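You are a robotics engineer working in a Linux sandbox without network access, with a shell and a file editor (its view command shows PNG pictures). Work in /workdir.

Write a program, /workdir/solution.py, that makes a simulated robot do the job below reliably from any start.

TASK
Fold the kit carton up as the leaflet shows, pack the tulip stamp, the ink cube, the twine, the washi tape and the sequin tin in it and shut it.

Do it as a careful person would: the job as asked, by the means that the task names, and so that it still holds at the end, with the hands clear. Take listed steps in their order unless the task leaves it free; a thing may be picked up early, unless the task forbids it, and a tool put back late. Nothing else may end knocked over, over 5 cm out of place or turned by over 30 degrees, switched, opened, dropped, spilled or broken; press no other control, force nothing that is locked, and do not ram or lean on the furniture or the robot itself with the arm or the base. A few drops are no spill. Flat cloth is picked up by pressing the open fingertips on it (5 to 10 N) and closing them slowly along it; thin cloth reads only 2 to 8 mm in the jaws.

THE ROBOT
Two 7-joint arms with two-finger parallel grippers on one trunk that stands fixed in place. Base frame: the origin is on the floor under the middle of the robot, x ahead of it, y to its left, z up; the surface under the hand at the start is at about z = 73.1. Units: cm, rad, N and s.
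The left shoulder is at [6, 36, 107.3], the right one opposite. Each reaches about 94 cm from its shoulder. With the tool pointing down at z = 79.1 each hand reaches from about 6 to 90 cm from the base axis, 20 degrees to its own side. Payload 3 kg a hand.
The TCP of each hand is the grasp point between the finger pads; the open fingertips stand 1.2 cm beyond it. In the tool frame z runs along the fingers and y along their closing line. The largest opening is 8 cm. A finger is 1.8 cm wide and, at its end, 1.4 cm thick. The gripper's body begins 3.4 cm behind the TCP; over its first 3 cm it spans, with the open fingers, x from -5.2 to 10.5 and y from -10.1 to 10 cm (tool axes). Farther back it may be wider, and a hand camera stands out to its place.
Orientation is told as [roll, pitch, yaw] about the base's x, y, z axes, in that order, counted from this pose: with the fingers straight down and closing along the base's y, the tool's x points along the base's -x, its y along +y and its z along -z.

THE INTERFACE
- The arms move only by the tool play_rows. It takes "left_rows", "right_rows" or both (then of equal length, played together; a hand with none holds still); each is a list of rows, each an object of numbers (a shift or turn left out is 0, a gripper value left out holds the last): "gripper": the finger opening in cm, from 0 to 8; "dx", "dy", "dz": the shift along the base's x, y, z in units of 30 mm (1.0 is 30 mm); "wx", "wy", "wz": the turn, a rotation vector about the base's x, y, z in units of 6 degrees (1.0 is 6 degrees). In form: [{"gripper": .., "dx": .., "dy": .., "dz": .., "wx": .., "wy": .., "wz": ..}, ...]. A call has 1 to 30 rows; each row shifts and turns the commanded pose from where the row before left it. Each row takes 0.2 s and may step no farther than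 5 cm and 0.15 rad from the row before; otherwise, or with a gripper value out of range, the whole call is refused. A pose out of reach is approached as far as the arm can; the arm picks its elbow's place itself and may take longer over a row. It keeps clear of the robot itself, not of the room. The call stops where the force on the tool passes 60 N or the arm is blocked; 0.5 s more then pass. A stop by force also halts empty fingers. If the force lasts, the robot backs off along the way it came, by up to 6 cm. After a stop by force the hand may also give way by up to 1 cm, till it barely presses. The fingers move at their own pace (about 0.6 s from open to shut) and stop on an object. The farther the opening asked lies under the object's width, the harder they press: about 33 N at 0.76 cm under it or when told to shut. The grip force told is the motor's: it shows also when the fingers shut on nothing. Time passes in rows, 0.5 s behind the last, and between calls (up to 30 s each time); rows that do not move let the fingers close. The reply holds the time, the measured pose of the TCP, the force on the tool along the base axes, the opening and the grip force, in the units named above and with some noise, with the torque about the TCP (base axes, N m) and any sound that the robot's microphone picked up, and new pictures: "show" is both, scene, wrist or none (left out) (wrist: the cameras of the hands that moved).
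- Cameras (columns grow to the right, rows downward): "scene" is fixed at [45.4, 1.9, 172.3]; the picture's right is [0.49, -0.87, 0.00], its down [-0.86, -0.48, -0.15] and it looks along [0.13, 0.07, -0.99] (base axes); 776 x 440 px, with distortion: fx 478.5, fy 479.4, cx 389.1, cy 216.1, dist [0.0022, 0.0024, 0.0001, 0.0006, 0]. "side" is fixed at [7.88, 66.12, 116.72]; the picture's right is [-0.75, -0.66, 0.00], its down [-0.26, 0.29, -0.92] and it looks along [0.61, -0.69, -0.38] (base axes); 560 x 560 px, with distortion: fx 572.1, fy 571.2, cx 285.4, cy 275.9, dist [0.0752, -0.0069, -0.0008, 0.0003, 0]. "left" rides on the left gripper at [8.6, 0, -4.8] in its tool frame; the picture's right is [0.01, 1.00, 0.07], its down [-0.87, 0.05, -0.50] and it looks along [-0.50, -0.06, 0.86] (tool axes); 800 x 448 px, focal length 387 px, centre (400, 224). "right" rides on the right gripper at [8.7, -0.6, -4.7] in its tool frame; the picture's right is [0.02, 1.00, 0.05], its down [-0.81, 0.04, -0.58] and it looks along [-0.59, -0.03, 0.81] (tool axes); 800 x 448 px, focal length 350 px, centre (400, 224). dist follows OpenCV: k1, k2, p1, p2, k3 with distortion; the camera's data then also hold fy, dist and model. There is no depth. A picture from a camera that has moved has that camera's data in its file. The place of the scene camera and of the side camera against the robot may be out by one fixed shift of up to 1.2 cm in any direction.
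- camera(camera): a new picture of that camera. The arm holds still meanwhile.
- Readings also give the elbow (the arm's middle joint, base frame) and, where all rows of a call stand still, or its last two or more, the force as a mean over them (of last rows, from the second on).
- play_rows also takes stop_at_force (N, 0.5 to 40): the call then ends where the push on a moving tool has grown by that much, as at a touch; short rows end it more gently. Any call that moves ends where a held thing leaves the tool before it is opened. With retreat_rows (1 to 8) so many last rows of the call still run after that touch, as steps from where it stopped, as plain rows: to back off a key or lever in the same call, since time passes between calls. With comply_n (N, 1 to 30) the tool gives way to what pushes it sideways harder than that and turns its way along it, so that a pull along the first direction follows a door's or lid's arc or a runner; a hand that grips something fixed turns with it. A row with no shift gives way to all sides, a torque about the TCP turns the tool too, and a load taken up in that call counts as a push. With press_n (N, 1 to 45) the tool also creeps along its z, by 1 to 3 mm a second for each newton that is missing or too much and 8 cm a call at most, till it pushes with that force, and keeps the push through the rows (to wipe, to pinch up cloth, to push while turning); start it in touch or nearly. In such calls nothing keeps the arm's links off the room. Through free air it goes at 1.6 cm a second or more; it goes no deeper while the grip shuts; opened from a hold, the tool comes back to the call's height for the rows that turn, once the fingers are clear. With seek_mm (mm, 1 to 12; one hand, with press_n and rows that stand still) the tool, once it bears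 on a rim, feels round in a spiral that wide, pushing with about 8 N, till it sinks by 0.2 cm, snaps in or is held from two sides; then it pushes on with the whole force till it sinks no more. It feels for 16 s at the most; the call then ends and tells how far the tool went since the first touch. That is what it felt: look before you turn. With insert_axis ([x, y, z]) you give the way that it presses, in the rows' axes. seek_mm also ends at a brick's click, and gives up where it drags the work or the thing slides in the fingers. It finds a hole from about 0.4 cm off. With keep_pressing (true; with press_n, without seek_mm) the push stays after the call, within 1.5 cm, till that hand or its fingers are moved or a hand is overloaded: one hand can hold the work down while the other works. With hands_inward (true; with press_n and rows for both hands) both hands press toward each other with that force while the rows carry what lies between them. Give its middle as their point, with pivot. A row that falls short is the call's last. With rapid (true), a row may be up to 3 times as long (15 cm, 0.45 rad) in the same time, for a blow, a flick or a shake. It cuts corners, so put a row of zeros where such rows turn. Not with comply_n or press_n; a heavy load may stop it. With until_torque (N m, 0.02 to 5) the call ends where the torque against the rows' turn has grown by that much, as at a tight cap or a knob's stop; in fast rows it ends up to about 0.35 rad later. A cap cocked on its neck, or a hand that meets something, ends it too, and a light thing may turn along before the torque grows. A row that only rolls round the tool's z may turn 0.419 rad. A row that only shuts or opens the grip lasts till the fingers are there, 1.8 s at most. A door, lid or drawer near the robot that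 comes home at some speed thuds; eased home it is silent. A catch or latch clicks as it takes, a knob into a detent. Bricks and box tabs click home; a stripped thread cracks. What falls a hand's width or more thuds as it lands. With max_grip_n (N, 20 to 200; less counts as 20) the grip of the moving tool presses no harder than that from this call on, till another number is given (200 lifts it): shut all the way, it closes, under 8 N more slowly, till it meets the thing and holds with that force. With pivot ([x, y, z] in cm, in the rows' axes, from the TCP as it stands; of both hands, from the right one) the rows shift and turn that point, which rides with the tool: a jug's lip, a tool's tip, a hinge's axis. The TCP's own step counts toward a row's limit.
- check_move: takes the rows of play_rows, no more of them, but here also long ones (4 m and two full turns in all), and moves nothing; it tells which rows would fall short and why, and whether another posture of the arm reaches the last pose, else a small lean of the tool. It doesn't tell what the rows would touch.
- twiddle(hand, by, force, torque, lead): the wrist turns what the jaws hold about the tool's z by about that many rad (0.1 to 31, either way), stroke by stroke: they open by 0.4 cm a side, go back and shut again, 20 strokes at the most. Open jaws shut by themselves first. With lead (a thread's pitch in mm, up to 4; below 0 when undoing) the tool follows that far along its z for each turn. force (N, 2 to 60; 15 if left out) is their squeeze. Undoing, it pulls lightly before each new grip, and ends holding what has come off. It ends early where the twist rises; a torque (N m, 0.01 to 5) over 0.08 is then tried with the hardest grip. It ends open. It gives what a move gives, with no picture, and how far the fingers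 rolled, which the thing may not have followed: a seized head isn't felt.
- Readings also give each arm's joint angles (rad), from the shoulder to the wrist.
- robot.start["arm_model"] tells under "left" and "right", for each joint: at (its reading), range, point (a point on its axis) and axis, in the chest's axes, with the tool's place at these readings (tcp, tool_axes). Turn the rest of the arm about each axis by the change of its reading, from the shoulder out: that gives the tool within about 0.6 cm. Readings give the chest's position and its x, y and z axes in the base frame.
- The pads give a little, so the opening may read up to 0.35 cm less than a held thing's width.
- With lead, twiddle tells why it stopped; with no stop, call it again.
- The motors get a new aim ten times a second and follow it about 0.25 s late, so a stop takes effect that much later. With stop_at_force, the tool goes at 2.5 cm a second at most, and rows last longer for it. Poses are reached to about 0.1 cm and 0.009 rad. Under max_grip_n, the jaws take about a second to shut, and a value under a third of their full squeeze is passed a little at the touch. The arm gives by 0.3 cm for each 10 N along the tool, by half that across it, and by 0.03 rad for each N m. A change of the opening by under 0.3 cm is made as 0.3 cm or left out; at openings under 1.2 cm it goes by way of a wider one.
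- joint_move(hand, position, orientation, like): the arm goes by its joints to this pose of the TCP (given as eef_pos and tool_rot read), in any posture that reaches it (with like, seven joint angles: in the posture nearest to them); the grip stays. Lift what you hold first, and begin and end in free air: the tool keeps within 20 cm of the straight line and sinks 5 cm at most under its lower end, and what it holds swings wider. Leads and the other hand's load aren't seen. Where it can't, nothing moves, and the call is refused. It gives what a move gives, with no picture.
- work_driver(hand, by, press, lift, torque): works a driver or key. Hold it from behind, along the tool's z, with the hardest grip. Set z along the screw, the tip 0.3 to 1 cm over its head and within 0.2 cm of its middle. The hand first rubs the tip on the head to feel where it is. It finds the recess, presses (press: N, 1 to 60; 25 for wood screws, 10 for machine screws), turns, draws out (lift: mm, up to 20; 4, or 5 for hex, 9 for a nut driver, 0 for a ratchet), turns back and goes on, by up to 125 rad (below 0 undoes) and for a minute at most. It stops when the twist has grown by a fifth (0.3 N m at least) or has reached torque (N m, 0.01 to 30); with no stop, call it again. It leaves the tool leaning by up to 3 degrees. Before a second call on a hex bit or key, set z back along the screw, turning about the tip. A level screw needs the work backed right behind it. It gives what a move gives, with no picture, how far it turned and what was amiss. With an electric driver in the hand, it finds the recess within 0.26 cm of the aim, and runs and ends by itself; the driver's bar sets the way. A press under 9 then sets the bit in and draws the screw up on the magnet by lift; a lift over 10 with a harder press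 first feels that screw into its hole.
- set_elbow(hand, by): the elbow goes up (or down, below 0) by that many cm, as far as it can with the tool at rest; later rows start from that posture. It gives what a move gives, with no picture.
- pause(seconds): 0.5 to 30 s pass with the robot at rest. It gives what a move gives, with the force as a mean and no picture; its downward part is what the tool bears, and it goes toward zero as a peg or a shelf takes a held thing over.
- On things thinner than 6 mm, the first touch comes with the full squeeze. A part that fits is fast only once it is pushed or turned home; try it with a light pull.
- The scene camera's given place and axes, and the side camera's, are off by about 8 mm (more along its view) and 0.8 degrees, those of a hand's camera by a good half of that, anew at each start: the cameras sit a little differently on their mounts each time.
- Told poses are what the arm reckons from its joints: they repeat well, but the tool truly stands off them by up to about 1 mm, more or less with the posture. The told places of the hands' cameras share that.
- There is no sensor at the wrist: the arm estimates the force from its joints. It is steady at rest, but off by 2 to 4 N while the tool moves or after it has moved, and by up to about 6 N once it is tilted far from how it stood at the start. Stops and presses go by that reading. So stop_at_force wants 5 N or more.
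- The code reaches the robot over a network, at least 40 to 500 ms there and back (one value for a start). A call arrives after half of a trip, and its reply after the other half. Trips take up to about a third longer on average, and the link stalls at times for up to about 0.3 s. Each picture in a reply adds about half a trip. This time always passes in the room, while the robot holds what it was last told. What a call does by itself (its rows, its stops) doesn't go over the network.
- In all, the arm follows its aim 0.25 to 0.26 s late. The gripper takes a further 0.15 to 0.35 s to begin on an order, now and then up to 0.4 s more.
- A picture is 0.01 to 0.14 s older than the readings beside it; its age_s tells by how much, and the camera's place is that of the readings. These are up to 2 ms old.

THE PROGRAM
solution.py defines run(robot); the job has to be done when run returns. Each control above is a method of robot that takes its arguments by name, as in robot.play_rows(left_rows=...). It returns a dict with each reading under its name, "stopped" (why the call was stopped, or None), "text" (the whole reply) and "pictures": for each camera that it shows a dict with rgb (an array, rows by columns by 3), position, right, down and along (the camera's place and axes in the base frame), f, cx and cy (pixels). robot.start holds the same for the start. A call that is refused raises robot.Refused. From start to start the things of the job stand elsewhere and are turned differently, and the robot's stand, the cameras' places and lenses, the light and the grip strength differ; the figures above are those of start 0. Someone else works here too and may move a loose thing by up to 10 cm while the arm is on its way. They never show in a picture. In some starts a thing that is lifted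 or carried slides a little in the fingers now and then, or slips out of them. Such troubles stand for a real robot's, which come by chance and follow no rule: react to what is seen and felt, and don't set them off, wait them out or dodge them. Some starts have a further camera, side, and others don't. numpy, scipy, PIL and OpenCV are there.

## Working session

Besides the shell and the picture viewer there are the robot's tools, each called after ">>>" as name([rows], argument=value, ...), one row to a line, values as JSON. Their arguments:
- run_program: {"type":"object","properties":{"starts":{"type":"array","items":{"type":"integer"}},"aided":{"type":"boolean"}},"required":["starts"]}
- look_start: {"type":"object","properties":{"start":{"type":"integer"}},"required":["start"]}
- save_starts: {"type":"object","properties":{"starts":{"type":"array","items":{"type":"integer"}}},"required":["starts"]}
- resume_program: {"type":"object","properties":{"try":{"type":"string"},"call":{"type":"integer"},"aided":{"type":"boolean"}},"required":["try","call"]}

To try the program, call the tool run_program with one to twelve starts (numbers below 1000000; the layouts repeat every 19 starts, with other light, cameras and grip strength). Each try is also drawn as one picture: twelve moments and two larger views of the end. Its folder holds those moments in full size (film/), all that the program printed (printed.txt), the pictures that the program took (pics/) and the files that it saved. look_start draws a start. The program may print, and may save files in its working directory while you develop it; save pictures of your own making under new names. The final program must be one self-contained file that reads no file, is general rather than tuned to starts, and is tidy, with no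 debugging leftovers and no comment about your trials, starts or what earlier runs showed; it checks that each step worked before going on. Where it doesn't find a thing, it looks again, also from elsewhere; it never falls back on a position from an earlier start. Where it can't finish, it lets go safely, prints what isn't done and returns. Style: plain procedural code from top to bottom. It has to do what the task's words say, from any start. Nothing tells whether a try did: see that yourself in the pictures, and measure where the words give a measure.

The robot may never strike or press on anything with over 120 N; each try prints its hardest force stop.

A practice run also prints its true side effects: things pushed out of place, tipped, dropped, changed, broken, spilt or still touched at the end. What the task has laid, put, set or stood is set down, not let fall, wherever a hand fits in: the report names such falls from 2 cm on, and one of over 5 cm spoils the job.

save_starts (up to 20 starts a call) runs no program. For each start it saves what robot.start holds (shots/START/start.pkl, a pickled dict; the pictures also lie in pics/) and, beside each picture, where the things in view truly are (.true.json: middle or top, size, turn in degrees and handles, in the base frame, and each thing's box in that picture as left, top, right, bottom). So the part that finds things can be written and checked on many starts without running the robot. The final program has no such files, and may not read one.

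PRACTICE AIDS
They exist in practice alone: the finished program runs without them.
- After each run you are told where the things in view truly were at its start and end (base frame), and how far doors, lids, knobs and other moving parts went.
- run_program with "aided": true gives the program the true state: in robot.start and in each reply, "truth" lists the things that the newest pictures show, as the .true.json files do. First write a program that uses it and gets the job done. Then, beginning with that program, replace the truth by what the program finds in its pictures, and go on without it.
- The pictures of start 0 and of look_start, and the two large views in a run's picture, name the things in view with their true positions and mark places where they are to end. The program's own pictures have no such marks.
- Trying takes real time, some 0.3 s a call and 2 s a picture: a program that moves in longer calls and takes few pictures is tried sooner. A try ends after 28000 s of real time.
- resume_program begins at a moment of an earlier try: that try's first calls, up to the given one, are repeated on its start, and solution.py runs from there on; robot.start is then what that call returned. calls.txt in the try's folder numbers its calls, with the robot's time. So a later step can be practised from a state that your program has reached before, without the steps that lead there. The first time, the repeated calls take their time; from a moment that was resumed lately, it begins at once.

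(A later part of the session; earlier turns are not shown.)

```bash
cd /workdir && sed -n 640,1100p solution.py
```

```text
        park()
        things = find_things(pictures + [snap('scene')], names)
        if all(name in things and things[name].score > .65 for name in names):
            break
    job.things.update(things)
    if len(things) < len(THINGS):
        raise Trouble('not found: ' + ', '.join(THINGS.keys() - things.keys()))


def keep_track():
    """Look at the carton from above, and search for the things that are no longer seen where they were."""
    park()
    pictures, lost = look('left')[::-1], []
    for name, thing in job.things.items():
        sightings = (spot_things(picture, thing.at - 5, thing.at + 5).get(name) for picture in pictures)
        if not any(found and np.linalg.norm(found.at - thing.at) < 1.5 for found in sightings):
            lost.append(name)
    if lost:
        look_for(lost)


def survey():
    """Find the blank, the errors of the cameras' mounts, the table, the things and the table's height."""
    pictures = [snap('scene')]
    pose = {'x': 2, 'y': 2, 'yaw': 4}
    job.state = search(pictures[0], range(0, 360, 4))
    reverse = search(pictures[0], job.state['yaw'] + np.arange(168, 193, 4))
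    job.state = max(fit(pictures, job.state, pose), fit(pictures, reverse, pose), key=lambda found: found[1])[0]
    for hand, side in HANDS.items():
        point = middle(job.state) + 8 * side * Y
        pictures += [view(hand, point - 6 * X, tool(0, 25), 42), view(hand, point + 8 * X, tool(0, 5), 40),
                     view(hand, point, tool(-70 * side, 10), 30), view(hand, point, tool(0, 10), 22)]
        park()
    mounts = {(camera, i): .8 if camera == 'scene' else .4 for camera in ('scene', *HANDS) for i in range(6)}
    reaches = (4, 3, 3, 2, 2, 1.5, 1, 1, .5, .5, .25, .15, .15)
    rough = fit(pictures[1:], job.state, {**pose, 'z': 1.5}, reaches[:8])[0]
    job.state, seen = fit(pictures, rough, {**pose, **mounts, 'z': 1.5}, reaches)
    if seen < 70:
        raise Trouble('the blank was not found')
    map_table(pictures)
    look_for(THINGS)
    map_table(pictures)
    origin, axes = frame()
    spot = max((origin + y * axes[:, 1] for y in (0, 5, 10)),
               key=lambda at: min([9] + [np.linalg.norm(at[:2] - thing.at) for thing in job.things.values()]))
    travel('left', spot + 14 * Z, tool(0), 0)
    place, axes, _ = local(spot, tool(0), 0)
    look('left')
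    go('left', (place + 14 * Z, axes, 0), (place + 3.2 * Z, axes, 0), hold=2)
    go('left', (place, axes, 0), step=.15, stop_at_force=8)
    height, touched = measured('left')[0][2] - TIP - CARD - .06, job.reply['stopped']
    lift('left')
    if not touched or abs(height - job.state['z']) > 1:
        raise Trouble('the table was not felt where it was seen')
    state = fit(pictures, {**rough, 'z': height}, {**pose, **mounts}, reaches)[0]
    job.state = {**state, **{key: job.state[key] for key in pose}}
    look('left')


# ---------------------------------------------------------------- handling the things

def grip_place(at, axes):
    """Where the TCP goes so that the fingertips hold a thing at this point, clear of the table."""
    return np.insert(at, 2, job.state['z'] + .8 + .15 * abs(axes[2, 0]), -1) - axes[:, 2] * (.6, .6, TIP)


def clearance(points, height):
    """How far each row of points stays from the carton's edges that stand higher than this."""
    rims = carton_rims(job.state)[0]
    return cKDTree(np.vstack([rims[rims[:, 2] > job.state['z'] + height, :2], (999, 999)])).query(points)[0].min(1)


def finger_room(thing, places, axes, width):
    """How far the fingers, opened round a thing at each of these places, stay from the others and from the walls."""
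    others = vec(*[other.at for other in job.things.values() if other is not thing])
    fingers = places[:, None, :2] + np.outer((-1, -.7, .7, 1), (width / 2 + 2) * axes[:2, 1])
    return np.minimum(np.linalg.norm(fingers[:, :, None] - others, axis=-1).min((1, 2)) - 2, clearance(fingers, 2))


def grip_faults(hand, thing, places, axes, width, spare=0):
    """A measure of how much reach and room a hand lacks to grip a thing at each of these places."""
    gap = finger_room(thing, places, axes, width) - spare / 2
    room = np.minimum(room_for(places, axes), clearance(bulges(places, axes), 6) - 2) - 2 * spare
    return vec(5 * (overreach(hand, places, axes) + spare), -room, (2 - room) / 6, 1.8 - gap).clip(0).sum(0)


def plan_grip(name):
    """The easiest grip on a thing: hand, axes and opening. The hand leans only to reach farther."""
    thing, grips = job.things[name], []
    for hand in HANDS:
        distance = np.linalg.norm(thing.at - job.shoulders[hand][:2])
        for turn in range(-420, 421, 15):
            twist = wrist_twist(hand, thing.at, thing.yaw + turn)
            skew = abs(wrap(turn, 90)) * (len(thing.size) - 1)
            if skew > 30 or not -195 < twist < 90:
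                continue
            width = thing.size[0 if abs(wrap(turn, 180)) > 45 else -1]
            for pitch in (0, -10, -18, 20, 33):
                axes = tool(thing.yaw + turn, pitch)
                grip = thing, grip_place(thing.at[None], axes), axes, width
                cost = abs(twist) / 10 + distance / 2 + skew ** 3 / 225 + abs(pitch) + 20 * bool(pitch) - 12 * width
                grips.append((cost + 60 * grip_faults(hand, *grip), hand, skew, grip))
    _, hand, skew, (_, place, axes, width) = min(grips, key=lambda grip: grip[0])
    return hand, axes, width + np.clip(2 * finger_room(thing, place, axes, width)[0] - 1.2, 1.3 + skew / 28, 2.4)


def leans(axes):
    return axes[2, 2] > -.999


def pick_up(name):
    """Look at a thing from close by and take it. Gives the hand and its axes."""
    park()
    for tries in range(5):
        hand, axes, _ = plan_grip(name)
        at = job.things[name].at
        park(**{other: 0 for other in HANDS if other != hand})
        travel(hand, grip_place(at, axes) - 12 * axes[:, 2], axes, 8)
        found = spot_things(snap(hand), at - 14, at + 14)
        if name not in found or found[name].score < .55:
            if tries:
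                job.falls.setdefault(name, at)      # it may have been tipped over
            look_for([name])
            continue
        job.things[name] = found[name]
        if np.linalg.norm(job.things[name].at - at) < 2.5 and plan_grip(name)[0] == hand:
            break
    else:
        raise Trouble(f'the {name} was not seen clearly')
    hand, axes, opening = plan_grip(name)
    place = in_reach(hand, grip_place(job.things[name].at, axes), axes)
    travel(hand, place + 4 * Z, axes, opening, 12)
    go(hand, local(place, axes, opening), step=.4, stop_at_force=12)
    if not job.reply['stopped']:
        nudge(hand, opening=0, hold=5, max_grip_n=25)
    if not EMPTY < job.reply[hand + '_finger_gap'] < opening - .5:
        raise Trouble(f'the {name} was not gripped')
    job.held = SimpleNamespace(name=name, origin=(hand, place, axes))
    return hand, axes


def release(hand):
    """Let go of a thing, and feel just above it that it doesn't cling to a pad."""
    place, axes, _ = local(*job.aim[hand])
    opening = job.reply[hand + '_finger_gap'] + 1
    for _ in range(8):
        go(hand, (place + .1 * Z, axes, opening), hold=3)
        go(hand, (place + 1.8 * Z, axes, opening))
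        nudge(hand, opening=0, hold=4)
        if job.reply[hand + '_finger_gap'] < EMPTY:
            break
        go(hand, (place + .8 * Z, axes, 0), step=.15, stop_at_force=7)
        if job.reply['stopped']:    # it rests, but stands on its side
            break
        go(hand, (place + .1 * Z, axes, 0), (place - .3 * Z, axes, opening), step=.3, hold=3)
        dwell()
    nudge(hand, opening=opening, hold=3, max_grip_n=200)


def set_down(hand, place, axes):
    """Carry the held thing to this pose of the TCP (base frame) and let go if it rests there. Tells whether it did."""
    travel(hand, place + 6.2 * Z, axes, 0, CARRY)
    go(hand, local(place + .8 * Z, axes, 0), step=.5, hold=2, stop_at_force=12)
    if job.reply['stopped']:
        raise Trouble(f'the {job.held.name} did not get down to its place')
    go(hand, local(place - .9 * Z, axes, 0), step=.15, stop_at_force=7)
    rests = bool(job.reply['stopped'])
    if rests:
        thing = job.things[job.held.name]
        thing.at = job.falls[job.held.name] = (place + .6 * axes[:, 2])[:2]
        if not thing.stands:
            del job.falls[job.held.name]
        job.held = None
        release(hand)
    lift(hand, CARRY)
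    return rests


def put_aside(hand, axes, taken):
    """Set the held thing down on the nearest bare spot that isn't taken and where it can be gripped upright."""
    thing = job.things[job.held.name]
    if thing.stands and job.reply[hand + '_finger_gap'] > THING_HEIGHT + .6:
        axes = axes @ rot((-42 if axes[2, 0] > .1 else 42) * Y)     # leaning so far, it settles on its face
    while job.held:
        points = PLAN[(cv2.erode(np.uint8(job.bare), disc(3.5 / COARSE), borderValue=0) > 0) & (job.room > 4) & ~taken]
        for other in job.things.values():
            points = points[(np.linalg.norm(points - other.at, axis=1) > 6) | (other is thing)]
        if not len(points):
            raise Trouble('there is no room on the table')
        spots = []
        for yaw in np.arange(-180, 61, 30) * HANDS[hand]:
            turn = yaw - heading(hand, axes)
            turned = rot(turn * Z) @ axes
            places = grip_place(points[:30000], turned)
            later = [tool(yaw - 90), tool(yaw + 90)] if thing.stands else [tool(yaw)]
            faults = sum(grip_faults(hand, thing, places, held, thing.size[-1], 1) for held in (turned, *later))
            costs = np.linalg.norm(places[:, :2] - thing.at, axis=1) + abs(yaw) / 20 + 60 * faults
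            spots.append((costs.min(), places[costs.argmin()], turned, turn))
        _, place, axes, turn = min(spots, key=lambda spot: spot[0])
        thing.yaw = wrap(thing.yaw + turn)
        if not set_down(hand, place, axes):
            job.bare &= np.linalg.norm(PLAN - place[:2], axis=-1) > 15


def unpacked():
    """The things that have not been set in their slots, or have left them."""
    origin, axes = frame()
    return [name for name, slot in SLOTS.items()
            if name not in job.packed or np.linalg.norm((job.things[name].at - origin[:2]) @ axes[:2, :2] - slot) > 1.3]


def pack():
    """Set the things in their slots, carrying them round the raised lid."""
    for _ in range(12):
        keep_track()
        if not unpacked():
            break
        name = unpacked()[0]
        hand, axes = pick_up(name)
        if leans(axes) or job.things[name].stands:
            put_aside(hand, axes, cv2.dilate(footprint(job.state), disc(13 / COARSE)) > 0)   # for a better grip
            continue
        origin, turn = frame()
        x, y, _ = local(*job.aim[hand])[0]
        if y > 0 and max(x, y) > 9:
            for via in (vec(20, y, CARRY), vec(20, 0, CARRY)):
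                travel(hand, origin + turn @ via, turn @ tool(0), 0, CARRY)
        axes = tool(-90 * HANDS[hand] if abs(SLOTS[name][1]) > 2 else 0)
        if set_down(hand, grip_place((origin + turn @ vec(*SLOTS[name], 0))[:2], DOWN) + (CARD + .05) * Z, turn @ axes):
            job.packed.append(name)
    picture = view('right', frame()[0], frame()[1] @ tool(0, 30), 34)
    found = spot_things(picture, frame()[0][:2] - 10, frame()[0][:2] + 10)
    job.things.update(found)
    if len(found) < len(THINGS):
        look_for(THINGS.keys() - found.keys())
    if unpacked():
        raise Trouble('not in the carton: ' + ', '.join(unpacked()))


# ---------------------------------------------------------------- laying the blank out

def work_pose():
    """Where the blank is folded: across the robot along the table's front edge, the flap near its left end."""
    x, y = np.maximum(job.table.corner + job.table.axes @ (13, 36.5), (52, -7))
    room = room_for(vec([x, y - 22, 0]), tool(0))[0]
    return {**job.state, 'x': x, 'y': y + np.clip(1 - room, 0, 1.2), 'yaw': job.table.yaw / 2}


def blank_path():
    """Poses that take the blank to its place. In a half turn the lid goes round by the front."""
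    goal = work_pose()
    turn = wrap(goal['yaw'] - job.state['yaw'] + 90) - 90
    path = []
    for f in np.linspace(0, 1, 21):
        yaw = job.state['yaw'] + f * turn
        at = middle(job.state) + min(1, f * max(1, abs(turn) / 50)) * (middle(goal) - middle(job.state))
        x, y, _ = at - rot(yaw * Z) @ (7.3 * Y)
        path.append({**job.state, 'x': x, 'y': y, 'yaw': yaw})
    return path


def make_room():
    """Move the things that are in the way of the blank or the hands, beyond an upright grip, or on their side."""
    for _ in range(12):
        keep_track()
        path = blank_path()
        origin, axes = frame(path[-1])
        taken = (abs((PLAN - origin[:2]) @ axes[:2, :2] - (0, 4)) < (20.5, 35)).all(-1)
        taken |= cv2.dilate(np.max([footprint(state) for state in path], 0), disc(4.5 / COARSE)) > 0
        names = [name for name in THINGS if sample(np.uint8(taken), cells(job.things[name].at[None]))[0]]
        names = names or [name for name in THINGS if leans(plan_grip(name)[1]) or job.things[name].stands]
        if not names:
            return
        hand, axes = pick_up(max(names, key=lambda name: job.things[name].at[1]))
        put_aside(hand, axes, cv2.dilate(np.uint8(taken), disc(1.5 / COARSE)) > 0)
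    raise Trouble('the things are still in the way')


def nest(hand, side, end, path):
    """How shut fingertips sit in a nook of the blank's outline, and for how many poses of the path they can follow.

    The nooks are beside the inner wall (end -1) and between ear and wing (end 1).
    """
    if end < 0:
        points, normals = vec((7.85, -15.5), (10, -14.2)), vec((1, 0), (0, -1))
        stances = [(yaw, 0) for yaw in range(0, 360, 15)] + [(270, -15), (90 - 90 * side, -15)]
    else:
        points, normals = vec((10.3, 16), (10, 14.2)), vec((.82, -.57), (0, 1))
        stances = [(yaw, 0) for yaw in range(0, 360, 90)]
    points, normals, nests = points * (side, 1), normals * (side, 1), []
    for yaw, pitch in stances:
        axes = tool(yaw, pitch)
        tips = vec(*[axes @ vec(i * .9, j * 1.4, TIP) for i in (1, -1) for j in (1, -1)])
        offsets = (points * normals).sum(1) - (tips[:, :2] @ normals.T).min(0) + .15
        place = vec(*np.linalg.solve(normals, offsets), .16 - tips[:, 2].min())
        track = [(origin + turned @ place, turned @ axes) for origin, turned in map(frame, path)]
        room, short, turn, twist = vec(*[(room_for(at[None], held)[0], overreach(hand, at, held), heading(hand, held),
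                                          wrist_twist(hand, at, heading(hand, held))) for at, held in track]).T
        fine = (room > .5) & (short < 0) & (abs(turn - turn[0]) < 270) & (abs(twist + 50) < 170)
        count = np.argmin(np.append(fine, False))
        cost = (abs(twist + 50) + 60 * (3 - room).clip(0))[:count + 1].max()
        cost += 40 * (bool(yaw % 90 or pitch) + (end > 0) * abs(axes[1, 1]))
        nests.append(SimpleNamespace(place=place, axes=axes, out=vec(*np.linalg.solve(normals, (.5, .5)), 0),
                                     count=count, cost=cost, aside=vec(*[at[1] for at, _ in track])))
    return min(nests, key=lambda found: (-found.count, found.cost))


def plan_stroke(path):
    """The two nests on opposite sides that take the blank farthest along the path, and the poses it gets through."""
    for pairs, least in ((((1, -1), (-1, 1)), 5), (((1, 1),), 12)):
        strokes = []
        for side in (1, -1):
            for ends in pairs:
                nests = {'left': nest('left', side, ends[0], path), 'right': nest('right', -side, ends[1], path)}
                apart = nests['left'].aside - nests['right'].aside
                count = min(*[n.count for n in nests.values()], np.argmin(np.append(apart > least, False)))
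                strokes.append((count, 3 * apart[:count + 1].min() - sum(n.cost for n in nests.values()), nests))
        count, _, nests = max(strokes, key=lambda stroke: stroke[:2])
        if count > 1:
            return nests, path[:count]
    raise Trouble('the hands cannot get at the blank')


def lay_out():
    """Slide the blank to its place, caged between the fingertips of both hands."""
    def at_nests(*offsets):
        return {hand: [(n.place + out * n.out + up * Z, n.axes, 0) for out, up in offsets] for hand, n in nests.items()}

    for _ in range(7):
        make_room()
        path = blank_path()
        if abs(path[-1]['yaw'] - path[0]['yaw']) < 4 and np.linalg.norm(frame(path[-1])[0] - frame()[0]) < 1.3:
            return
        nests, path = plan_stroke(path)
        park()
        for hand, n in nests.items():
            come(hand, n.place + n.out + 14 * Z, n.axes, 0)
        look('left')
        if np.linalg.norm(frame()[0] - frame(path[0])[0]) < 1:
            move(at_nests((1, 1)))
            move(at_nests((1, 0), (0, 0)), step=.3)
            move({hand: [local(origin + axes @ n.place, axes @ n.axes, 0) for origin, axes in map(frame, path)]
                  for hand, n in nests.items()}, step=.8)
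            job.state = path[-1]
            move(at_nests((1, 0), (1, 1), (1, 14)))
            look('left')
    raise Trouble('the blank would not slide to its place')


# ---------------------------------------------------------------- folding

def corner(axes, way):
    """From the TCP to the lowest edge of the shut fingertips, on their side that faces against way."""
    low = min((axes @ vec(i * .85, j * 1.4, TIP) for i in (1, -1) for j in (1, -1)), key=lambda c: c[2] + c @ way)
    return way * (low @ way) + Z * low[2]


def hold_down(hand, x, y, axes, depth=1.2):
    """Press the card on the table with open fingertips."""
    place = vec(x, y, CARD - corner(axes, X)[2])
    go(hand, (vec(x, y, 12), axes, 8), (place + Z, axes, 8))
    go(hand, (place - depth * Z, axes, 8), step=.3, hold=2)


def require(hand, least, *panels):
    """Check that these panels are folded at least so far."""
    look(hand, *panels)
    for name in panels:
        if job.state[name] < least:
            raise Trouble(f'the {name} stands at only {job.state[name]:.0f} degrees')


def break_crease(hand, name, crease, width, axes, first=24, second=45):
    """Push against a flat panel's edge and lift it by friction, twice, so that it stays a little up."""
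    way = PANELS[name][2]
    axes = rot(2 * np.cross(Z, way)) @ axes

    def at(out, height):
        return vec(*crease, height) + out * way - corner(axes, way), axes, 0

    def load(push, force):
        go(hand, at(width + .3, .5), at(width + .2, .03), at(width - push, .03), step=.3)
        for _ in range(3):
            felt = job.reply[hand + '_contact_force'] @ frame()[1] @ way
            if felt > force:
                break
            push += min(.6, (force + 3 - felt) / 14)
            go(hand, at(width - push, .03), step=.3)
        return push

    go(hand, at(width + 1, 11))
    look(hand, name)
    for _ in range(3):
        if job.state[name] > 11:
            return
        go(hand, at(width + 1, 1))
        push = load(.45, 8)
        go(hand, *[at(width * c - push, width * s) for c, s in map(cos_sin, np.linspace(3, first, 8))])
        go(hand, at(width + 1, 1.5), at(width + 1, .6), step=.5)
        push = load(max(.4, push - .3), 5)
        go(hand, *[at(width * c - push + .14 * s, width * s - .4) for c, s in map(cos_sin, np.linspace(7, second, 12))],
           step=.4)
        job.state[name] = .6 * (second - 15)
        go(hand, at(width + 1, width * cos_sin(second)[1]), at(width + 1, 11), step=1.2)
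        look(hand, name)
    require(hand, 9, name)


def fold_over(hand, name, crease, width, axes, angle, tilt):
    """Push a panel over to this angle and keep it there; it springs back to three fifths of that."""
    way = PANELS[name][2]

    def at(out, height):
        tilted = axes @ rot(tilt * np.clip(1.5 * (width - out) / width, 0, 1) * Y)
        return vec(*crease, height) + out * way - corner(tilted, way), tilted, 0

    def behind(angle):
        c, s = cos_sin(angle)
        if angle < 90:
            return at(width * c - .15 * s, max(.3, width * s - .9))
        return at((width - 1) * c - .15 * s, .15 + (width - 1) * s - .05 * c)

    go(hand, at(width + 1, 11))
    look(hand)
    go(hand, at(width + 1, 1.3))
    go(hand, at(width + 1, .3), *map(behind, (*np.linspace(17, 90, 14), *np.linspace(90, angle, 12))), step=.6)
    dwell()
    job.state[name] = .57 * angle
    go(hand, *map(behind, np.linspace(angle, 90, 6)), at(1.5, width), at(1.5, 11), step=1.2)


def raise_sides():
    sides = [s for s in ENDS if job.state[ENDS[s] + ' side'] < 70]
    park(left=.5, right=1.4)
    come('left', vec(0, 13, 14), tool(90, 35), 8)
    come('right', vec(-12, -15, 14), tool(90, -20), 0)
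    look('right')
    hold_down('left', 0, 2, tool(90, 35))
    for s in sides:
        if job.state[ENDS[s] + ' side'] < 12:
            go('right', (vec(12 * s, -15, 14), tool(90, -20), 0))
            break_crease('right', ENDS[s] + ' side', (8.17 * s, -6.5), WALL, tool(90, -15))
            go('right', (vec(12 * s, -15, 14), tool(90, -20), 0))
    go('right', (vec(-12, -15, 14), tool(90, -20), 0))
    lift('left')
    hold_down('left', -.7, 10.5, tool(0, 5))
    for s in sides:
        fold_over('right', ENDS[s] + ' side', (8.17 * s, -7), WALL, tool(90, -20), 163, -10)
        job.state.update({ENDS[s] + ' front ear': -25, ENDS[s] + ' back ear': -25})     # the floor levers them outward
    go('right', (vec(0, -14, 16), tool(90, -15), 8))
    lift('left')
    require('right', 70, 'near side', 'far side')


def fold_ear(hand, name, side, end):
    """Sweep an ear inward with one finger, then pinch it against its side wall."""
    def behind(angle, out=0, rise=0):
        c, s = cos_sin(angle)
        ear, face = vec(-side * s, end * c, 0), vec(side * c, end * s, 0)
        c, s = cos_sin(np.clip(angle, 5, 90))
        axes = tool(np.degrees(np.arctan2(-end * s, -side * c)), -10)
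```

```bash
cd /workdir && sed -n 1100,1510p solution.py
```

```text
        axes = tool(np.degrees(np.arctan2(-end * s, -side * c)), -10)
        tip = vec(8.17 * side, 8.32 * end, 1.5 + rise) + 3.9 * ear + (.15 + out) * face
        return tip - 4 * vec(-side * s, end * c, 0) - axes @ vec(-.85, 0, TIP), axes, 8

    go(hand, behind(5, 5, 9), behind(5, 5))
    go(hand, *map(behind, np.linspace(5, 133, 20)), step=.8)
    place, axes, _ = behind(133)
    inward = (7.53 * side - place[0]) * X
    go(hand, *[(place + f * inward, axes, 8 - 6.26 * f) for f in np.linspace(.1, 1, 10)], hold=4)
    dwell()
    job.state[name] = 90
    go(hand, (place, axes, 3), *map(behind, (133, 120, 105, 90, 80)), behind(80, rise=9), step=1.5)


def fold_front_ears():
    come('left', vec(0, 18, 13), tool(0, 5), 8)
    come('right', vec(0, -14, 16), tool(90, -15), 8)
    look('right')
    hold_down('left', 0, 18, tool(0, 5))
    for s in (1, -1):
        if job.state[ENDS[s] + ' front ear'] < 60:
            look('right')
            fold_ear('right', ENDS[s] + ' front ear', s, -1)
    go('right', (vec(0, -16, 16), tool(90, -15), 8))
    lift('left')
    require('right', 60, 'near front ear', 'far front ear')


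def fold_back_ears():
    come('right', vec(0, -14, 16), tool(90, -15), 8)
    come('left', vec(-8, 22, 14), tool(0, -10), 8)
    look('right')
    hold_down('right', 0, -12, tool(90, -20))
    for s in (-1, 1):
        if job.state[ENDS[s] + ' back ear'] < 60:
            look('left')
            fold_ear('left', ENDS[s] + ' back ear', s, 1)
    go('left', (vec(0, 20, 16), tool(-45, 0), 8))
    lift('right')
    require('left', 60, 'near back ear', 'far back ear')


def on_front(wall, top, reach):
    """A point on the outside of the inner wall, with the front wall and the wall top at these angles."""
    point = vec(0, -8.68, CARD / 2)
    for angle, length in ((wall, WALL), (wall + min(top - 8, 92), .66), (wall + top, reach)):
        c, s = cos_sin(angle)
        point = point + length * vec(0, -c, s)
    return point - CARD / 2 * vec(0, s, c)


def raise_front():
    def tip_at(point, lean=2):
        axes = tool(0, 0, lean)
        return point - axes @ vec(0, 1.4, TIP), axes, 0

    def behind(wall, top=42):
        point = on_front(wall, top, 4.86) - 1.3 * Z if wall + top < 88 else on_front(wall, top, 3.56)
        return tip_at(point + .2 * Y, 2 + .35 * max(0, wall - 46))

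    come('left', vec(0, 12, 13), tool(0, 5), 8)
    come('right', vec(0, -22, 14), tool(0, 5), 0)
    look('right')
    hold_down('left', -.2, 11.5, tool(0, 5))
    if job.state['front'] < 10:
        break_crease('right', 'top', (0, -13.9), 5.4, tool(0, 5), second=62)
    go('right', tip_at(vec(0, -20.2, 6)), tip_at(vec(0, -20.2, 2)))
    go('right', tip_at(vec(0, -20.2, .7)), *[behind(0, top) for top in (22, 28, 35)],
       *map(behind, np.linspace(3, 91, 22)), step=.7)
    dwell()
    job.state.update(front=54, top=20, inner=3)
    go('right', *[behind(*angles) for angles in np.linspace((90, 42), (45, 18), 8)], tip_at(vec(0, -17, 12)), step=1)
    go('right', (vec(0, -18, 16), tool(0), 6))
    lift('left')
    require('right', 35, 'front')


def inner_finger_at(point, opening, roll=0):
    """A waypoint with the jaws astride the front wall."""
    axes = tool(0, 0, roll)
    return point - axes @ vec(0, opening / 2, TIP), axes, opening


def roll_inner_wall():
    """Push the front wall upright and the inner wall over the ears, till both are between the jaws."""
    def pushing(first, last, count):
        return [inner_finger_at(on_front(wall, min(top + max(0, bent - 30), 93), 4) - 1.4 * Y, 6)
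                for wall, top in np.linspace(first, last, count)]

    def propping(opening, roll):
        return inner_finger_at(vec(0, -8.9, 4.4) + opening * vec(0, *cos_sin(roll)), opening, roll)

    bent = job.state['top'] + job.state['inner']
    if bent < 62:
        go('right', (vec(0, -21, 13), tool(0), 6))
        go('right', *pushing((42, 18), (90, 45), 14), *pushing((91, 50), (91, 93), 10),
           *pushing((91, 90), (91, 62), 6), *pushing((91, 62), (91, 90), 6), step=.7)
        go('right', *[inner_finger_at(on_front(91, *bend), 6) for bend in np.linspace((93, 2.7), (125, 3.4), 8)])
        go('right', *[inner_finger_at(on_front(90, 125, 3.4), opening) for opening in np.linspace(6, 4, 6)])
    else:
        go('right', inner_finger_at(vec(0, -5, 11), 8))
        go('right', inner_finger_at(vec(0, -5, 3), 8), propping(8, 0), propping(8, 19),
           *[propping(*pose) for pose in (*np.linspace((8, 38), (4.8, 38), 8), *np.linspace((4.8, 38), (4, 0), 8))],
           inner_finger_at(on_front(90, 125, 3.4), 4), step=.6)
    job.state.update(top=45, inner=62)
    points = [on_front(90, *bend) for bend in np.linspace((125, 3.4), (155, 3.85), 14)]
    go('right', *[inner_finger_at(point, point[1] + 9.13) for point in points], hold=2)


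def seat_tabs(depth):
    """Squeeze the inner wall to the ears. A fingertip keeps its tabs over their slots while the palm presses."""
    def at(y, z, opening, roll=0):
        return inner_finger_at(vec(0, y, z), opening, roll)

    def on_face(gap, roll, slack=0):
        return at(gap - 8.87, 1.3 + .6 * max(0, gap - 1.9), gap + slack, roll)     # lower, the wall's edge jams

    gap = job.reply['right_finger_gap']
    squeeze = np.linspace((gap, -9), (.9, 0), 8)    # the roll lifts the tabs, which drag on the floor
    go('right', on_face(gap, -9, .6), turn=3)
    go('right', *[on_face(*pose) for pose in squeeze], hold=0)
    nudge('right', opening=0, hold=4)
    if job.reply['right_finger_gap'] > 2.4:
        raise Trouble('the inner wall jammed')
    if job.reply['right_finger_gap'] < 1.05:
        go('right', at(-8, 1.3, 1.25, -4), hold=3)
        rocking = [at(y, -depth, 1.25, roll) for y, roll in ((-8.6, -9), (-9.2, -12), (-8.2, -8))]
        go('right', at(-8.4, 1, 1.25, -8), *rocking, step=.15, turn=1, hold=2)
    go('right', at(-7.87, 1.2, 1.6), step=.3, hold=2)


def lock_front():
    come('left', vec(0, 19, 13), tool(0, 5), 8)
    come('right', vec(0, -18, 16), tool(0), 6)
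    look('right', 'front')
    hold_down('left', -.4, 19, tool(0, 5))
    look('right')
    if job.clicks:
        go('right', (vec(0, -8.35, 12), tool(0), 5), (vec(0, -8.35, 3), tool(0), 5))
    else:
        roll_inner_wall()
    for depth in (.6, .8, .9, .9):
        if not job.clicks:
            seat_tabs(depth)
    if not job.clicks:
        raise Trouble('the tabs did not click')
    job.state.update({'front': 90, 'top': 82, 'inner': 98, 'near side': 90, 'far side': 90})
    free_tray()
    lift('left')
    require('right', 80, 'front')
    job.locked = ['near side', 'far side', 'near front ear', 'far front ear', 'front', 'top', 'inner']


def tray_pose():
    """Where the tray is finished: drawn to the right if there is room, so that its lid lies between the arms."""
    goal = work_pose()
    y = np.clip(-8, goal['y'] - 9, goal['y'])
    room = room_for(vec([goal['x'], y - 12, 0]), tool(90, -35))[0]
    return {**goal, 'y': y + np.clip(4 - room, 0, 4), 'yaw': 0}


def hold_tray():
    """Grip the front wall with the right hand and draw the tray to its place."""
    come('right', vec(0, -8.35, 14), tool(0), 4)
    look('right', 'back')
    go('right', (vec(0, -8.35, 10), tool(0), 4), (vec(0, -8.35, 3.7), tool(0), 4))
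    nudge('right', opening=0, hold=4, max_grip_n=25)
    if not .3 < job.reply['right_finger_gap'] < 1.6:
        raise Trouble('the front wall was not gripped')
    job.state = tray_pose()
    tip_tray(0)


def tip_tray(angle):
    go('right', (-8.83 * Y + rot(angle * X) @ vec(0, .48, 3.7), tool(0, 0, angle), 0), step=1, turn=2)


def free_tray():
    """Let go of the front wall and press on it with the palm, since a grip lets its tabs work up in their slots."""
    nudge('right', opening=5, hold=3, max_grip_n=200)
    go('right', (vec(0, -8.35, .7), tool(0), 5), step=.25)
    dwell()
    lift('right', 16)


def on_lid(back, lid, along, inward=0):
    """A point so far along the lid and toward its inner side, with the back wall and the lid at these angles."""
    c, s = cos_sin(back + lid)
    return vec(0, 8.68, CARD / 2) + WALL * vec(0, *cos_sin(back)) + along * vec(0, c, s) + inward * vec(0, -s, c)


def behind_lid(back, lid, lean, along, away=0):
    """A waypoint with the open fingertips against the outside of the lid."""
    axes, face = tool(90, lean), vec(0, *cos_sin(back + lid + 90))
    return on_lid(back, lid, along, -CARD / 2 - away - .85 * abs(axes[:, 0] @ face)) - TIP * axes[:, 2], axes, 8


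def raise_back():
    """Tip the tray so that the lid leaves the table, slip the fingers under it and push the back wall up."""
    lean, along = (62, 14) if job.state['flap'] > 30 else (55, 18.5)
    place, axes, _ = behind_lid(11, 0, lean, along)
    hold_tray()
    come('left', vec(0, 39, 18), tool(90, 20), 8)
    go('left', (vec(0, 39, place[2]), axes, 8))
    tip_tray(14)
    go('left', (place, axes, 8), step=2)
    tip_tray(0)
    go('left', *[behind_lid(*angles, lean, along) for angles in np.linspace((11, 0), (90, 13), 20)])
    dwell()
    job.state['back'] = 35
    go('left', *[behind_lid(*angles, lean, along) for angles in np.linspace((90, 13), (18, 0), 16)],
       behind_lid(18, 0, lean, 25))
    free_tray()
    require('right', 18, 'back')


def lay_lid_back():
    """Press the lid on the table, where its wings and flap can be creased."""
    axes = tool(90, 20)
    way = [(on_lid(back, 0, 14, CARD / 2) - corner(axes, Y), axes, 8) for back in (*range(50, 4, -4), 4, 3, 2, 1, 0)]
    come('left', vec(0, 24, 23), axes, 8)
    go('left', *way)
    job.state['back'] = 3
    lift('left')


def fold_wings():
    wings = [s for s in ENDS if job.state[ENDS[s] + ' wing'] < 80]
    hold_tray()
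    if job.state['back'] > 15:
        lay_lid_back()
    free_tray()
    park(left=.3, right=1)
    come('left', vec(0, 38, 16), tool(0, 5), 0)
    come('right', vec(0, 12, 16), tool(90, -18), 8)
    look('right')
    hold_down('right', 0, 16.3, tool(90, -18), 1.5)
    if job.state['flap'] < 12:
        break_crease('left', 'flap', (0, 30.06), FLAP, tool(0, 5), 27, 50)
    for s in wings[::-1]:
        if job.state[ENDS[s] + ' wing'] < 12:
            go('left', (vec(12 * s, 36, 14), tool(90, 20), 0))
            break_crease('left', ENDS[s] + ' wing', (7.72 * s, 26.3), 4.18, tool(90, 20), 27, 50)
            go('left', (vec(12 * s, 36, 14), tool(90, 20), 0))
    lift('right', 6)
    hold_down('right', 0, 13.6, tool(90, -18))
    for s in wings:
        go('left', (vec(12 * s, 36, 14), tool(90, 20), 0))
        fold_over('left', ENDS[s] + ' wing', (7.72 * s, 25.5), 4.18, tool(90, 18), 166, 3)
        go('left', (vec(9 * s, 36, 14), tool(90, 20), 0))
    go('left', (vec(0, 36, 18), tool(90, 25), 8))
    lift('right', 16)
    require('left', 80, 'near wing', 'far wing')


def fold_flap():
    come('left', vec(0, 38, 14), tool(0), 0)
    if job.state['flap'] < 10:
        come('right', vec(0, 12, 16), tool(90, -18), 8)
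        hold_down('right', 0, 16.3, tool(90, -18), 1.5)
        break_crease('left', 'flap', (0, 30.06), FLAP, tool(0, 5), 27, 50)
        lift('right', 16)
    hold_tray()
    fold_over('left', 'flap', (0, 30.06), FLAP, tool(0, 5), 95, 0)
    go('left', (vec(0, 36, 16), tool(0), 8))
    free_tray()
    look('left', 'back')
    require('left', 35, 'flap')


def lid_ajar():
    """The angle by which the lid stands open: an open and a shut carton are tried on the view from above."""
    park()
    before, states = job.state, []
    for back, lid, flap in ((45, 20, 58), (88, 91, 88)):
        job.state = {**before, 'back': back, 'lid': lid, 'flap': flap}
        pictures = look('left', 'back')
        states.append(job.state)
    job.state = max(states, key=lambda state: agreement(pictures, state))
    come('right', vec(0, -10, 18), tool(0), 8)
    look('right', 'lid')
    return 180 - job.state['back'] - job.state['lid']


def tuck_lid():
    """The left hand swings the lid over, and the right one steers the flap in behind the front wall."""
    def fingertip_at(point, roll=11, opening=4.4):
        axes = tool(0, 0, roll)
        return point - axes @ vec(0, -opening / 2, TIP), axes, opening

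    def on_flap(lid, flap):
        c, s = cos_sin(flap)
        return fingertip_at(on_lid(90, lid, LID + 2.2 * c, 2.2 * s) + CARD / 2 * vec(0, *cos_sin(lid + flap)))

    def backing(y, z):
        return vec(0, y, z) - tool(90, 55) @ vec(.85, 0, TIP), tool(90, 55), 8

    def backstop(y, z):
        return vec(0, y, z) - tool(90, -35) @ vec(-.85, 0, TIP), tool(90, -35), 8

    if np.linalg.norm(frame(tray_pose())[0] - frame()[0]) > 3:
        hold_tray()
        nudge('right', opening=3, hold=3, max_grip_n=200)
    come('right', vec(0, -10, 18), tool(90, -18), 8)
    look('right')
    low = np.clip(job.state['back'] - 4, 12, 18)
    come('left', vec(0, 44, 22), tool(90, 20), 8)
    go('left', behind_lid(low, 0, 62, 28))
    go('right', backstop(-10.5, 9), backstop(-10.5, 3.8))
    go('right', backstop(-8.85, 3.8), step=.4)
    go('left', behind_lid(low, 0, 62, 14))
    go('left', *[behind_lid(*angles, 60, 14) for angles in np.linspace((low, 0), (90, 10), 20)])
    go('left', *[behind_lid(90, lid, 60, np.interp(lid, (30, 46), (14, 6)))
                 for lid in (*range(10, 30, 5), *range(30, 47, 2))])
    go('left', *[behind_lid(90, lid, 68, 6) for lid in (46, 51, 56)])
    go('right', backstop(-10.5, 3.8), (vec(0, -14.2, 7.3), tool(90, -27), 8), step=.8)
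    go('left', *[behind_lid(90, lid, 68, 6) for lid in (61, 66)])
    job.state.update(back=90, lid=63)
    place, axes, opening = on_flap(72, 60)
    go('right', (vec(0, -14.2, 16), tool(90, -27), opening), (place + vec(0, -4, 6), axes, opening),
       (place + 4 * Z, axes, opening))
    go('right', on_flap(72, 60), step=.7)
    go('left', behind_lid(90, 66, 68, 6, 2), backing(12, 9), backing(12, 4.4), backing(8.85, 4.4), step=1)
    for first, last in (((72, 60), (72, 85)), ((72, 85), (72, 106)), ((72, 106), (79, 103))):
        go('right', *[on_flap(*angles) for angles in np.linspace(first, last, 6)])
    nudge('right', opening=8, hold=2)
    job.state.update(lid=90, flap=90)
    go('right', fingertip_at(vec(0, -11.5, 6.5), 8, 8), fingertip_at(vec(0, -11.5, 4.5), 8, 8), step=.5)
    dwell(4)
    lift('right', 18)
    go('left', backing(12, 4.4), backing(16, 12), step=1.5)


def shut():
    """Tuck the lid in and press it home."""
    if lid_ajar() > 7:
        tuck_lid()
        if lid_ajar() > 12:
            raise Trouble('the flap did not go in')
    home = vec(0, -5.3, WALL + CARD + TIP + .2)
    go('right', (home + 6 * Z, tool(0), 0), hold=3)
    go('right', (home, tool(0), 0), step=.3)
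    dwell(4)
    stuck = measured('right')[0][2] > job.aim['right'][0][2] + .4
    lift('right', 18)
    if lid_ajar() > 7 or stuck:
        raise Trouble('the lid did not go home')
    park()


# ---------------------------------------------------------------- the job

FOLDS = [raise_sides, fold_front_ears, fold_back_ears, raise_front, lock_front,
         raise_back, fold_wings, fold_flap, raise_back]


def let_go():
    """Put back what is held, free both hands and lift them clear."""
    dwell(2)
    held, job.held = job.held, None
    if held:
        hand = held.origin[0]
        job.things[held.name].at = job.falls[held.name] = measured(hand)[0][:2]
        if job.reply[hand + '_finger_gap'] > EMPTY:
            job.held = held
            set_down(*held.origin)
    for hand in HANDS:
        if job.aim[hand][2] < 8:    # shut fingers open only a little, or they would shove what lies beside them
            nudge(hand, opening=8 if job.reply[hand + '_finger_gap'] > .3 else 1.3, hold=4, max_grip_n=200)
    for hand in HANDS:
        lift(hand, 18)


def attempt(step):
    """Do a step, and again if it goes wrong, unless it keeps going wrong in the same way. Tells whether it worked."""
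    troubles = []
    while len(troubles) < 12 and max(map(troubles.count, troubles), default=0) < 5:
        try:
            park()
            if step in FOLDS:
                make_room()
            step()
            return True
        except (Trouble, job.robot.Refused) as trouble:
            troubles.append(str(trouble)[:30])
            print(f'{step.__name__}: {trouble}')
        try:
            let_go()
        except (Trouble, job.robot.Refused) as trouble:
            print(f'letting go: {trouble}')
    return False


def run(robot):
    job.robot, job.reply = robot, robot.start
    job.clicks, job.held, job.things, job.falls, job.locked, job.packed = 0, None, {}, {}, [], []
    job.state = {'x': 0, 'y': 0, 'yaw': 0, 'z': 73, **dict.fromkeys(PANELS, 0),
                 **{(camera, i): 0 for camera in ('scene', *HANDS) for i in range(6)}}
    job.room = np.full(PLAN.shape[:2], 99, np.float32)
    job.aim, job.mounts, job.shoulders = {}, {}, {}
    for hand in HANDS:
        (place, axes), camera = measured(hand), robot.start['pictures'][hand]
        job.aim[hand] = place, axes, 8
        job.mounts[hand] = (camera['position'] - place) @ axes, camera['along'] @ axes
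        job.shoulders[hand] = vec(*robot.start['chest position']) + robot.start['arm_model'][hand]['point'][0]
    steps = [survey, lay_out, *FOLDS, pack, shut]
    for i, step in enumerate(steps):
        if not attempt(step):
            print('Not done:', ', '.join(left.__name__ for left in steps[i:]))
            return
    print('The carton is folded, packed and shut.')
```

```bash
cd /workdir && rm -rf __pycache__; ls; for f in $(find . -path '*094*' -name printed.txt | sort); do echo "== $f"; cat $f | cut -c1-200; done
```

```text
b.sh
dev
final.sh
jobs
last.sh
lg.sh
mk.sh
mont.py
pics
runs
shots
sm.sh
solution.py
start0
v
x.sh
== ./runs/094_start350/printed.txt
The carton is folded, packed and shut.
== ./runs/094_start351/printed.txt
pack: stopped in row 15 (right hand): the held thing left the tool; the commanded pose is now the measured one
The carton is folded, packed and shut.
== ./runs/094_start352/printed.txt
The carton is folded, packed and shut.
== ./runs/094_start353/printed.txt
raise_sides: the near side stands at only 29 degrees
pack: stopped in row 16 (left hand): the held thing left the tool; the commanded pose is now the measured one
The carton is folded, packed and shut.
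== ./runs/094_start354/printed.txt
pack: the washi tape was not gripped
The carton is folded, packed and shut.
== ./runs/094_start355/printed.txt
raise_sides: the near side stands at only 36 degrees
raise_sides: the near side stands at only 35 degrees
The carton is folded, packed and shut.
== ./runs/094_start356/printed.txt
lay_out: stopped in row 9 (left hand): the held thing left the tool; the commanded pose is now the measured one
pack: stopped in row 9 (left hand): the held thing left the tool; the commanded pose is now the measured one
pack: stopped in row 7 (right hand): the held thing left the tool; the commanded pose is now the measured one
The carton is folded, packed and shut.
== ./runs/094_start357/printed.txt
The carton is folded, packed and shut.
== ./runs/094_start358/printed.txt
shut: the flap did not go in
The carton is folded, packed and shut.
== ./runs/094_start359/printed.txt
The carton is folded, packed and shut.
```

```bash
cd /workdir && for r in 080 081 092; do for f in $(find . -path "*$r*" -name printed.txt | sort); do echo "== $f"; cut -c1-150 $f | uniq -c | head -12; done; done
```

```text
== ./runs/080_start304/printed.txt
      1 pack: the ink cube was not gripped
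      1 The carton is folded, packed and shut.
== ./runs/080_start305/printed.txt
      1 The carton is folded, packed and shut.
== ./runs/080_start306/printed.txt
      1 The carton is folded, packed and shut.
== ./runs/080_start307/printed.txt
      1 lay_out: the ink cube was not gripped
      1 The carton is folded, packed and shut.
== ./runs/080_start308/printed.txt
      1 The carton is folded, packed and shut.
== ./runs/080_start309/printed.txt
      1 The carton is folded, packed and shut.
== ./runs/080_start310/printed.txt
      1 lay_out: the tulip stamp was not gripped
      1 The carton is folded, packed and shut.
== ./runs/080_start311/printed.txt
      1 The carton is folded, packed and shut.
== ./runs/080_start312/printed.txt
      1 The carton is folded, packed and shut.
== ./runs/080_start313/printed.txt
      1 lay_out: the tulip stamp was not seen clearly
      1 The carton is folded, packed and shut.
== ./runs/081_start314/printed.txt
      1 pack: the tulip stamp was not gripped
      1 pack: stopped in row 7 (left hand): the held thing left the tool; the commanded pose is now the measured one
      1 The carton is folded, packed and shut.
== ./runs/081_start315/printed.txt
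      1 The carton is folded, packed and shut.
== ./runs/081_start316/printed.txt
      1 pack: the ink cube was not gripped
      1 The carton is folded, packed and shut.
== ./runs/081_start317/printed.txt
      6 lock_front: the tabs did not click
      1 Not done: lock_front, raise_back, fold_wings, fold_flap, raise_back, pack, shut
== ./runs/081_start318/printed.txt
      1 The carton is folded, packed and shut.
== ./runs/081_start319/printed.txt
      1 lay_out: stopped in row 6 (right hand): the held thing left the tool; the commanded pose is now the measured one
     14 lay_out: the sequin tin was not seen clearly
      1 Not done: lay_out, raise_sides, fold_front_ears, fold_back_ears, raise_front, lock_front, raise_back, fold_wings, fold_flap, raise_back, pack, shut
== ./runs/081_start320/printed.txt
      1 The carton is folded, packed and shut.
== ./runs/081_start321/printed.txt
      1 pack: stopped in row 4 (right hand): the held thing left the tool; the commanded pose is now the measured one
     14 pack: the ink cube was not seen clearly
      1 Not done: pack, shut
== ./runs/081_start322/printed.txt
      1 pack: the tulip stamp was not gripped
      1 The carton is folded, packed and shut.
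== ./runs/081_start332/printed.txt
      1 pack: stopped in row 7 (right hand): the held thing left the tool; the commanded pose is now the measured one
      1 pack: stopped in row 6 (left hand): the held thing left the tool; the commanded pose is now the measured one
      1 The carton is folded, packed and shut.
== ./runs/092_start340/printed.txt
      1 The carton is folded, packed and shut.
== ./runs/092_start341/printed.txt
      1 The carton is folded, packed and shut.
== ./runs/092_start342/printed.txt
      1 The carton is folded, packed and shut.
== ./runs/092_start343/printed.txt
      1 fold_wings: stopped in row 9 (left hand): the force on the tool passed its limit at 60 N (the readings are from after the stop); the commanded pose is
      1 The carton is folded, packed and shut.
== ./runs/092_start344/printed.txt
      1 lay_out: stopped in row 7 (left hand): the held thing left the tool; the commanded pose is now the measured one
      1 pack: the ink cube was not gripped
      1 pack: stopped in row 10 (right hand): the held thing left the tool; the commanded pose is now the measured one
      1 The carton is folded, packed and shut.
== ./runs/092_start345/printed.txt
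      1 lay_out: stopped in row 12 (right hand): the held thing left the tool; the commanded pose is now the measured one
      1 lay_out: stopped in row 6 (left hand): the held thing left the tool; the commanded pose is now the measured one
      1 The carton is folded, packed and shut.
== ./runs/092_start346/printed.txt
      1 The carton is folded, packed and shut.
== ./runs/092_start347/printed.txt
      1 The carton is folded, packed and shut.
== ./runs/092_start348/printed.txt
      1 The carton is folded, packed and shut.
== ./runs/092_start349/printed.txt
      1 The carton is folded, packed and shut.
```

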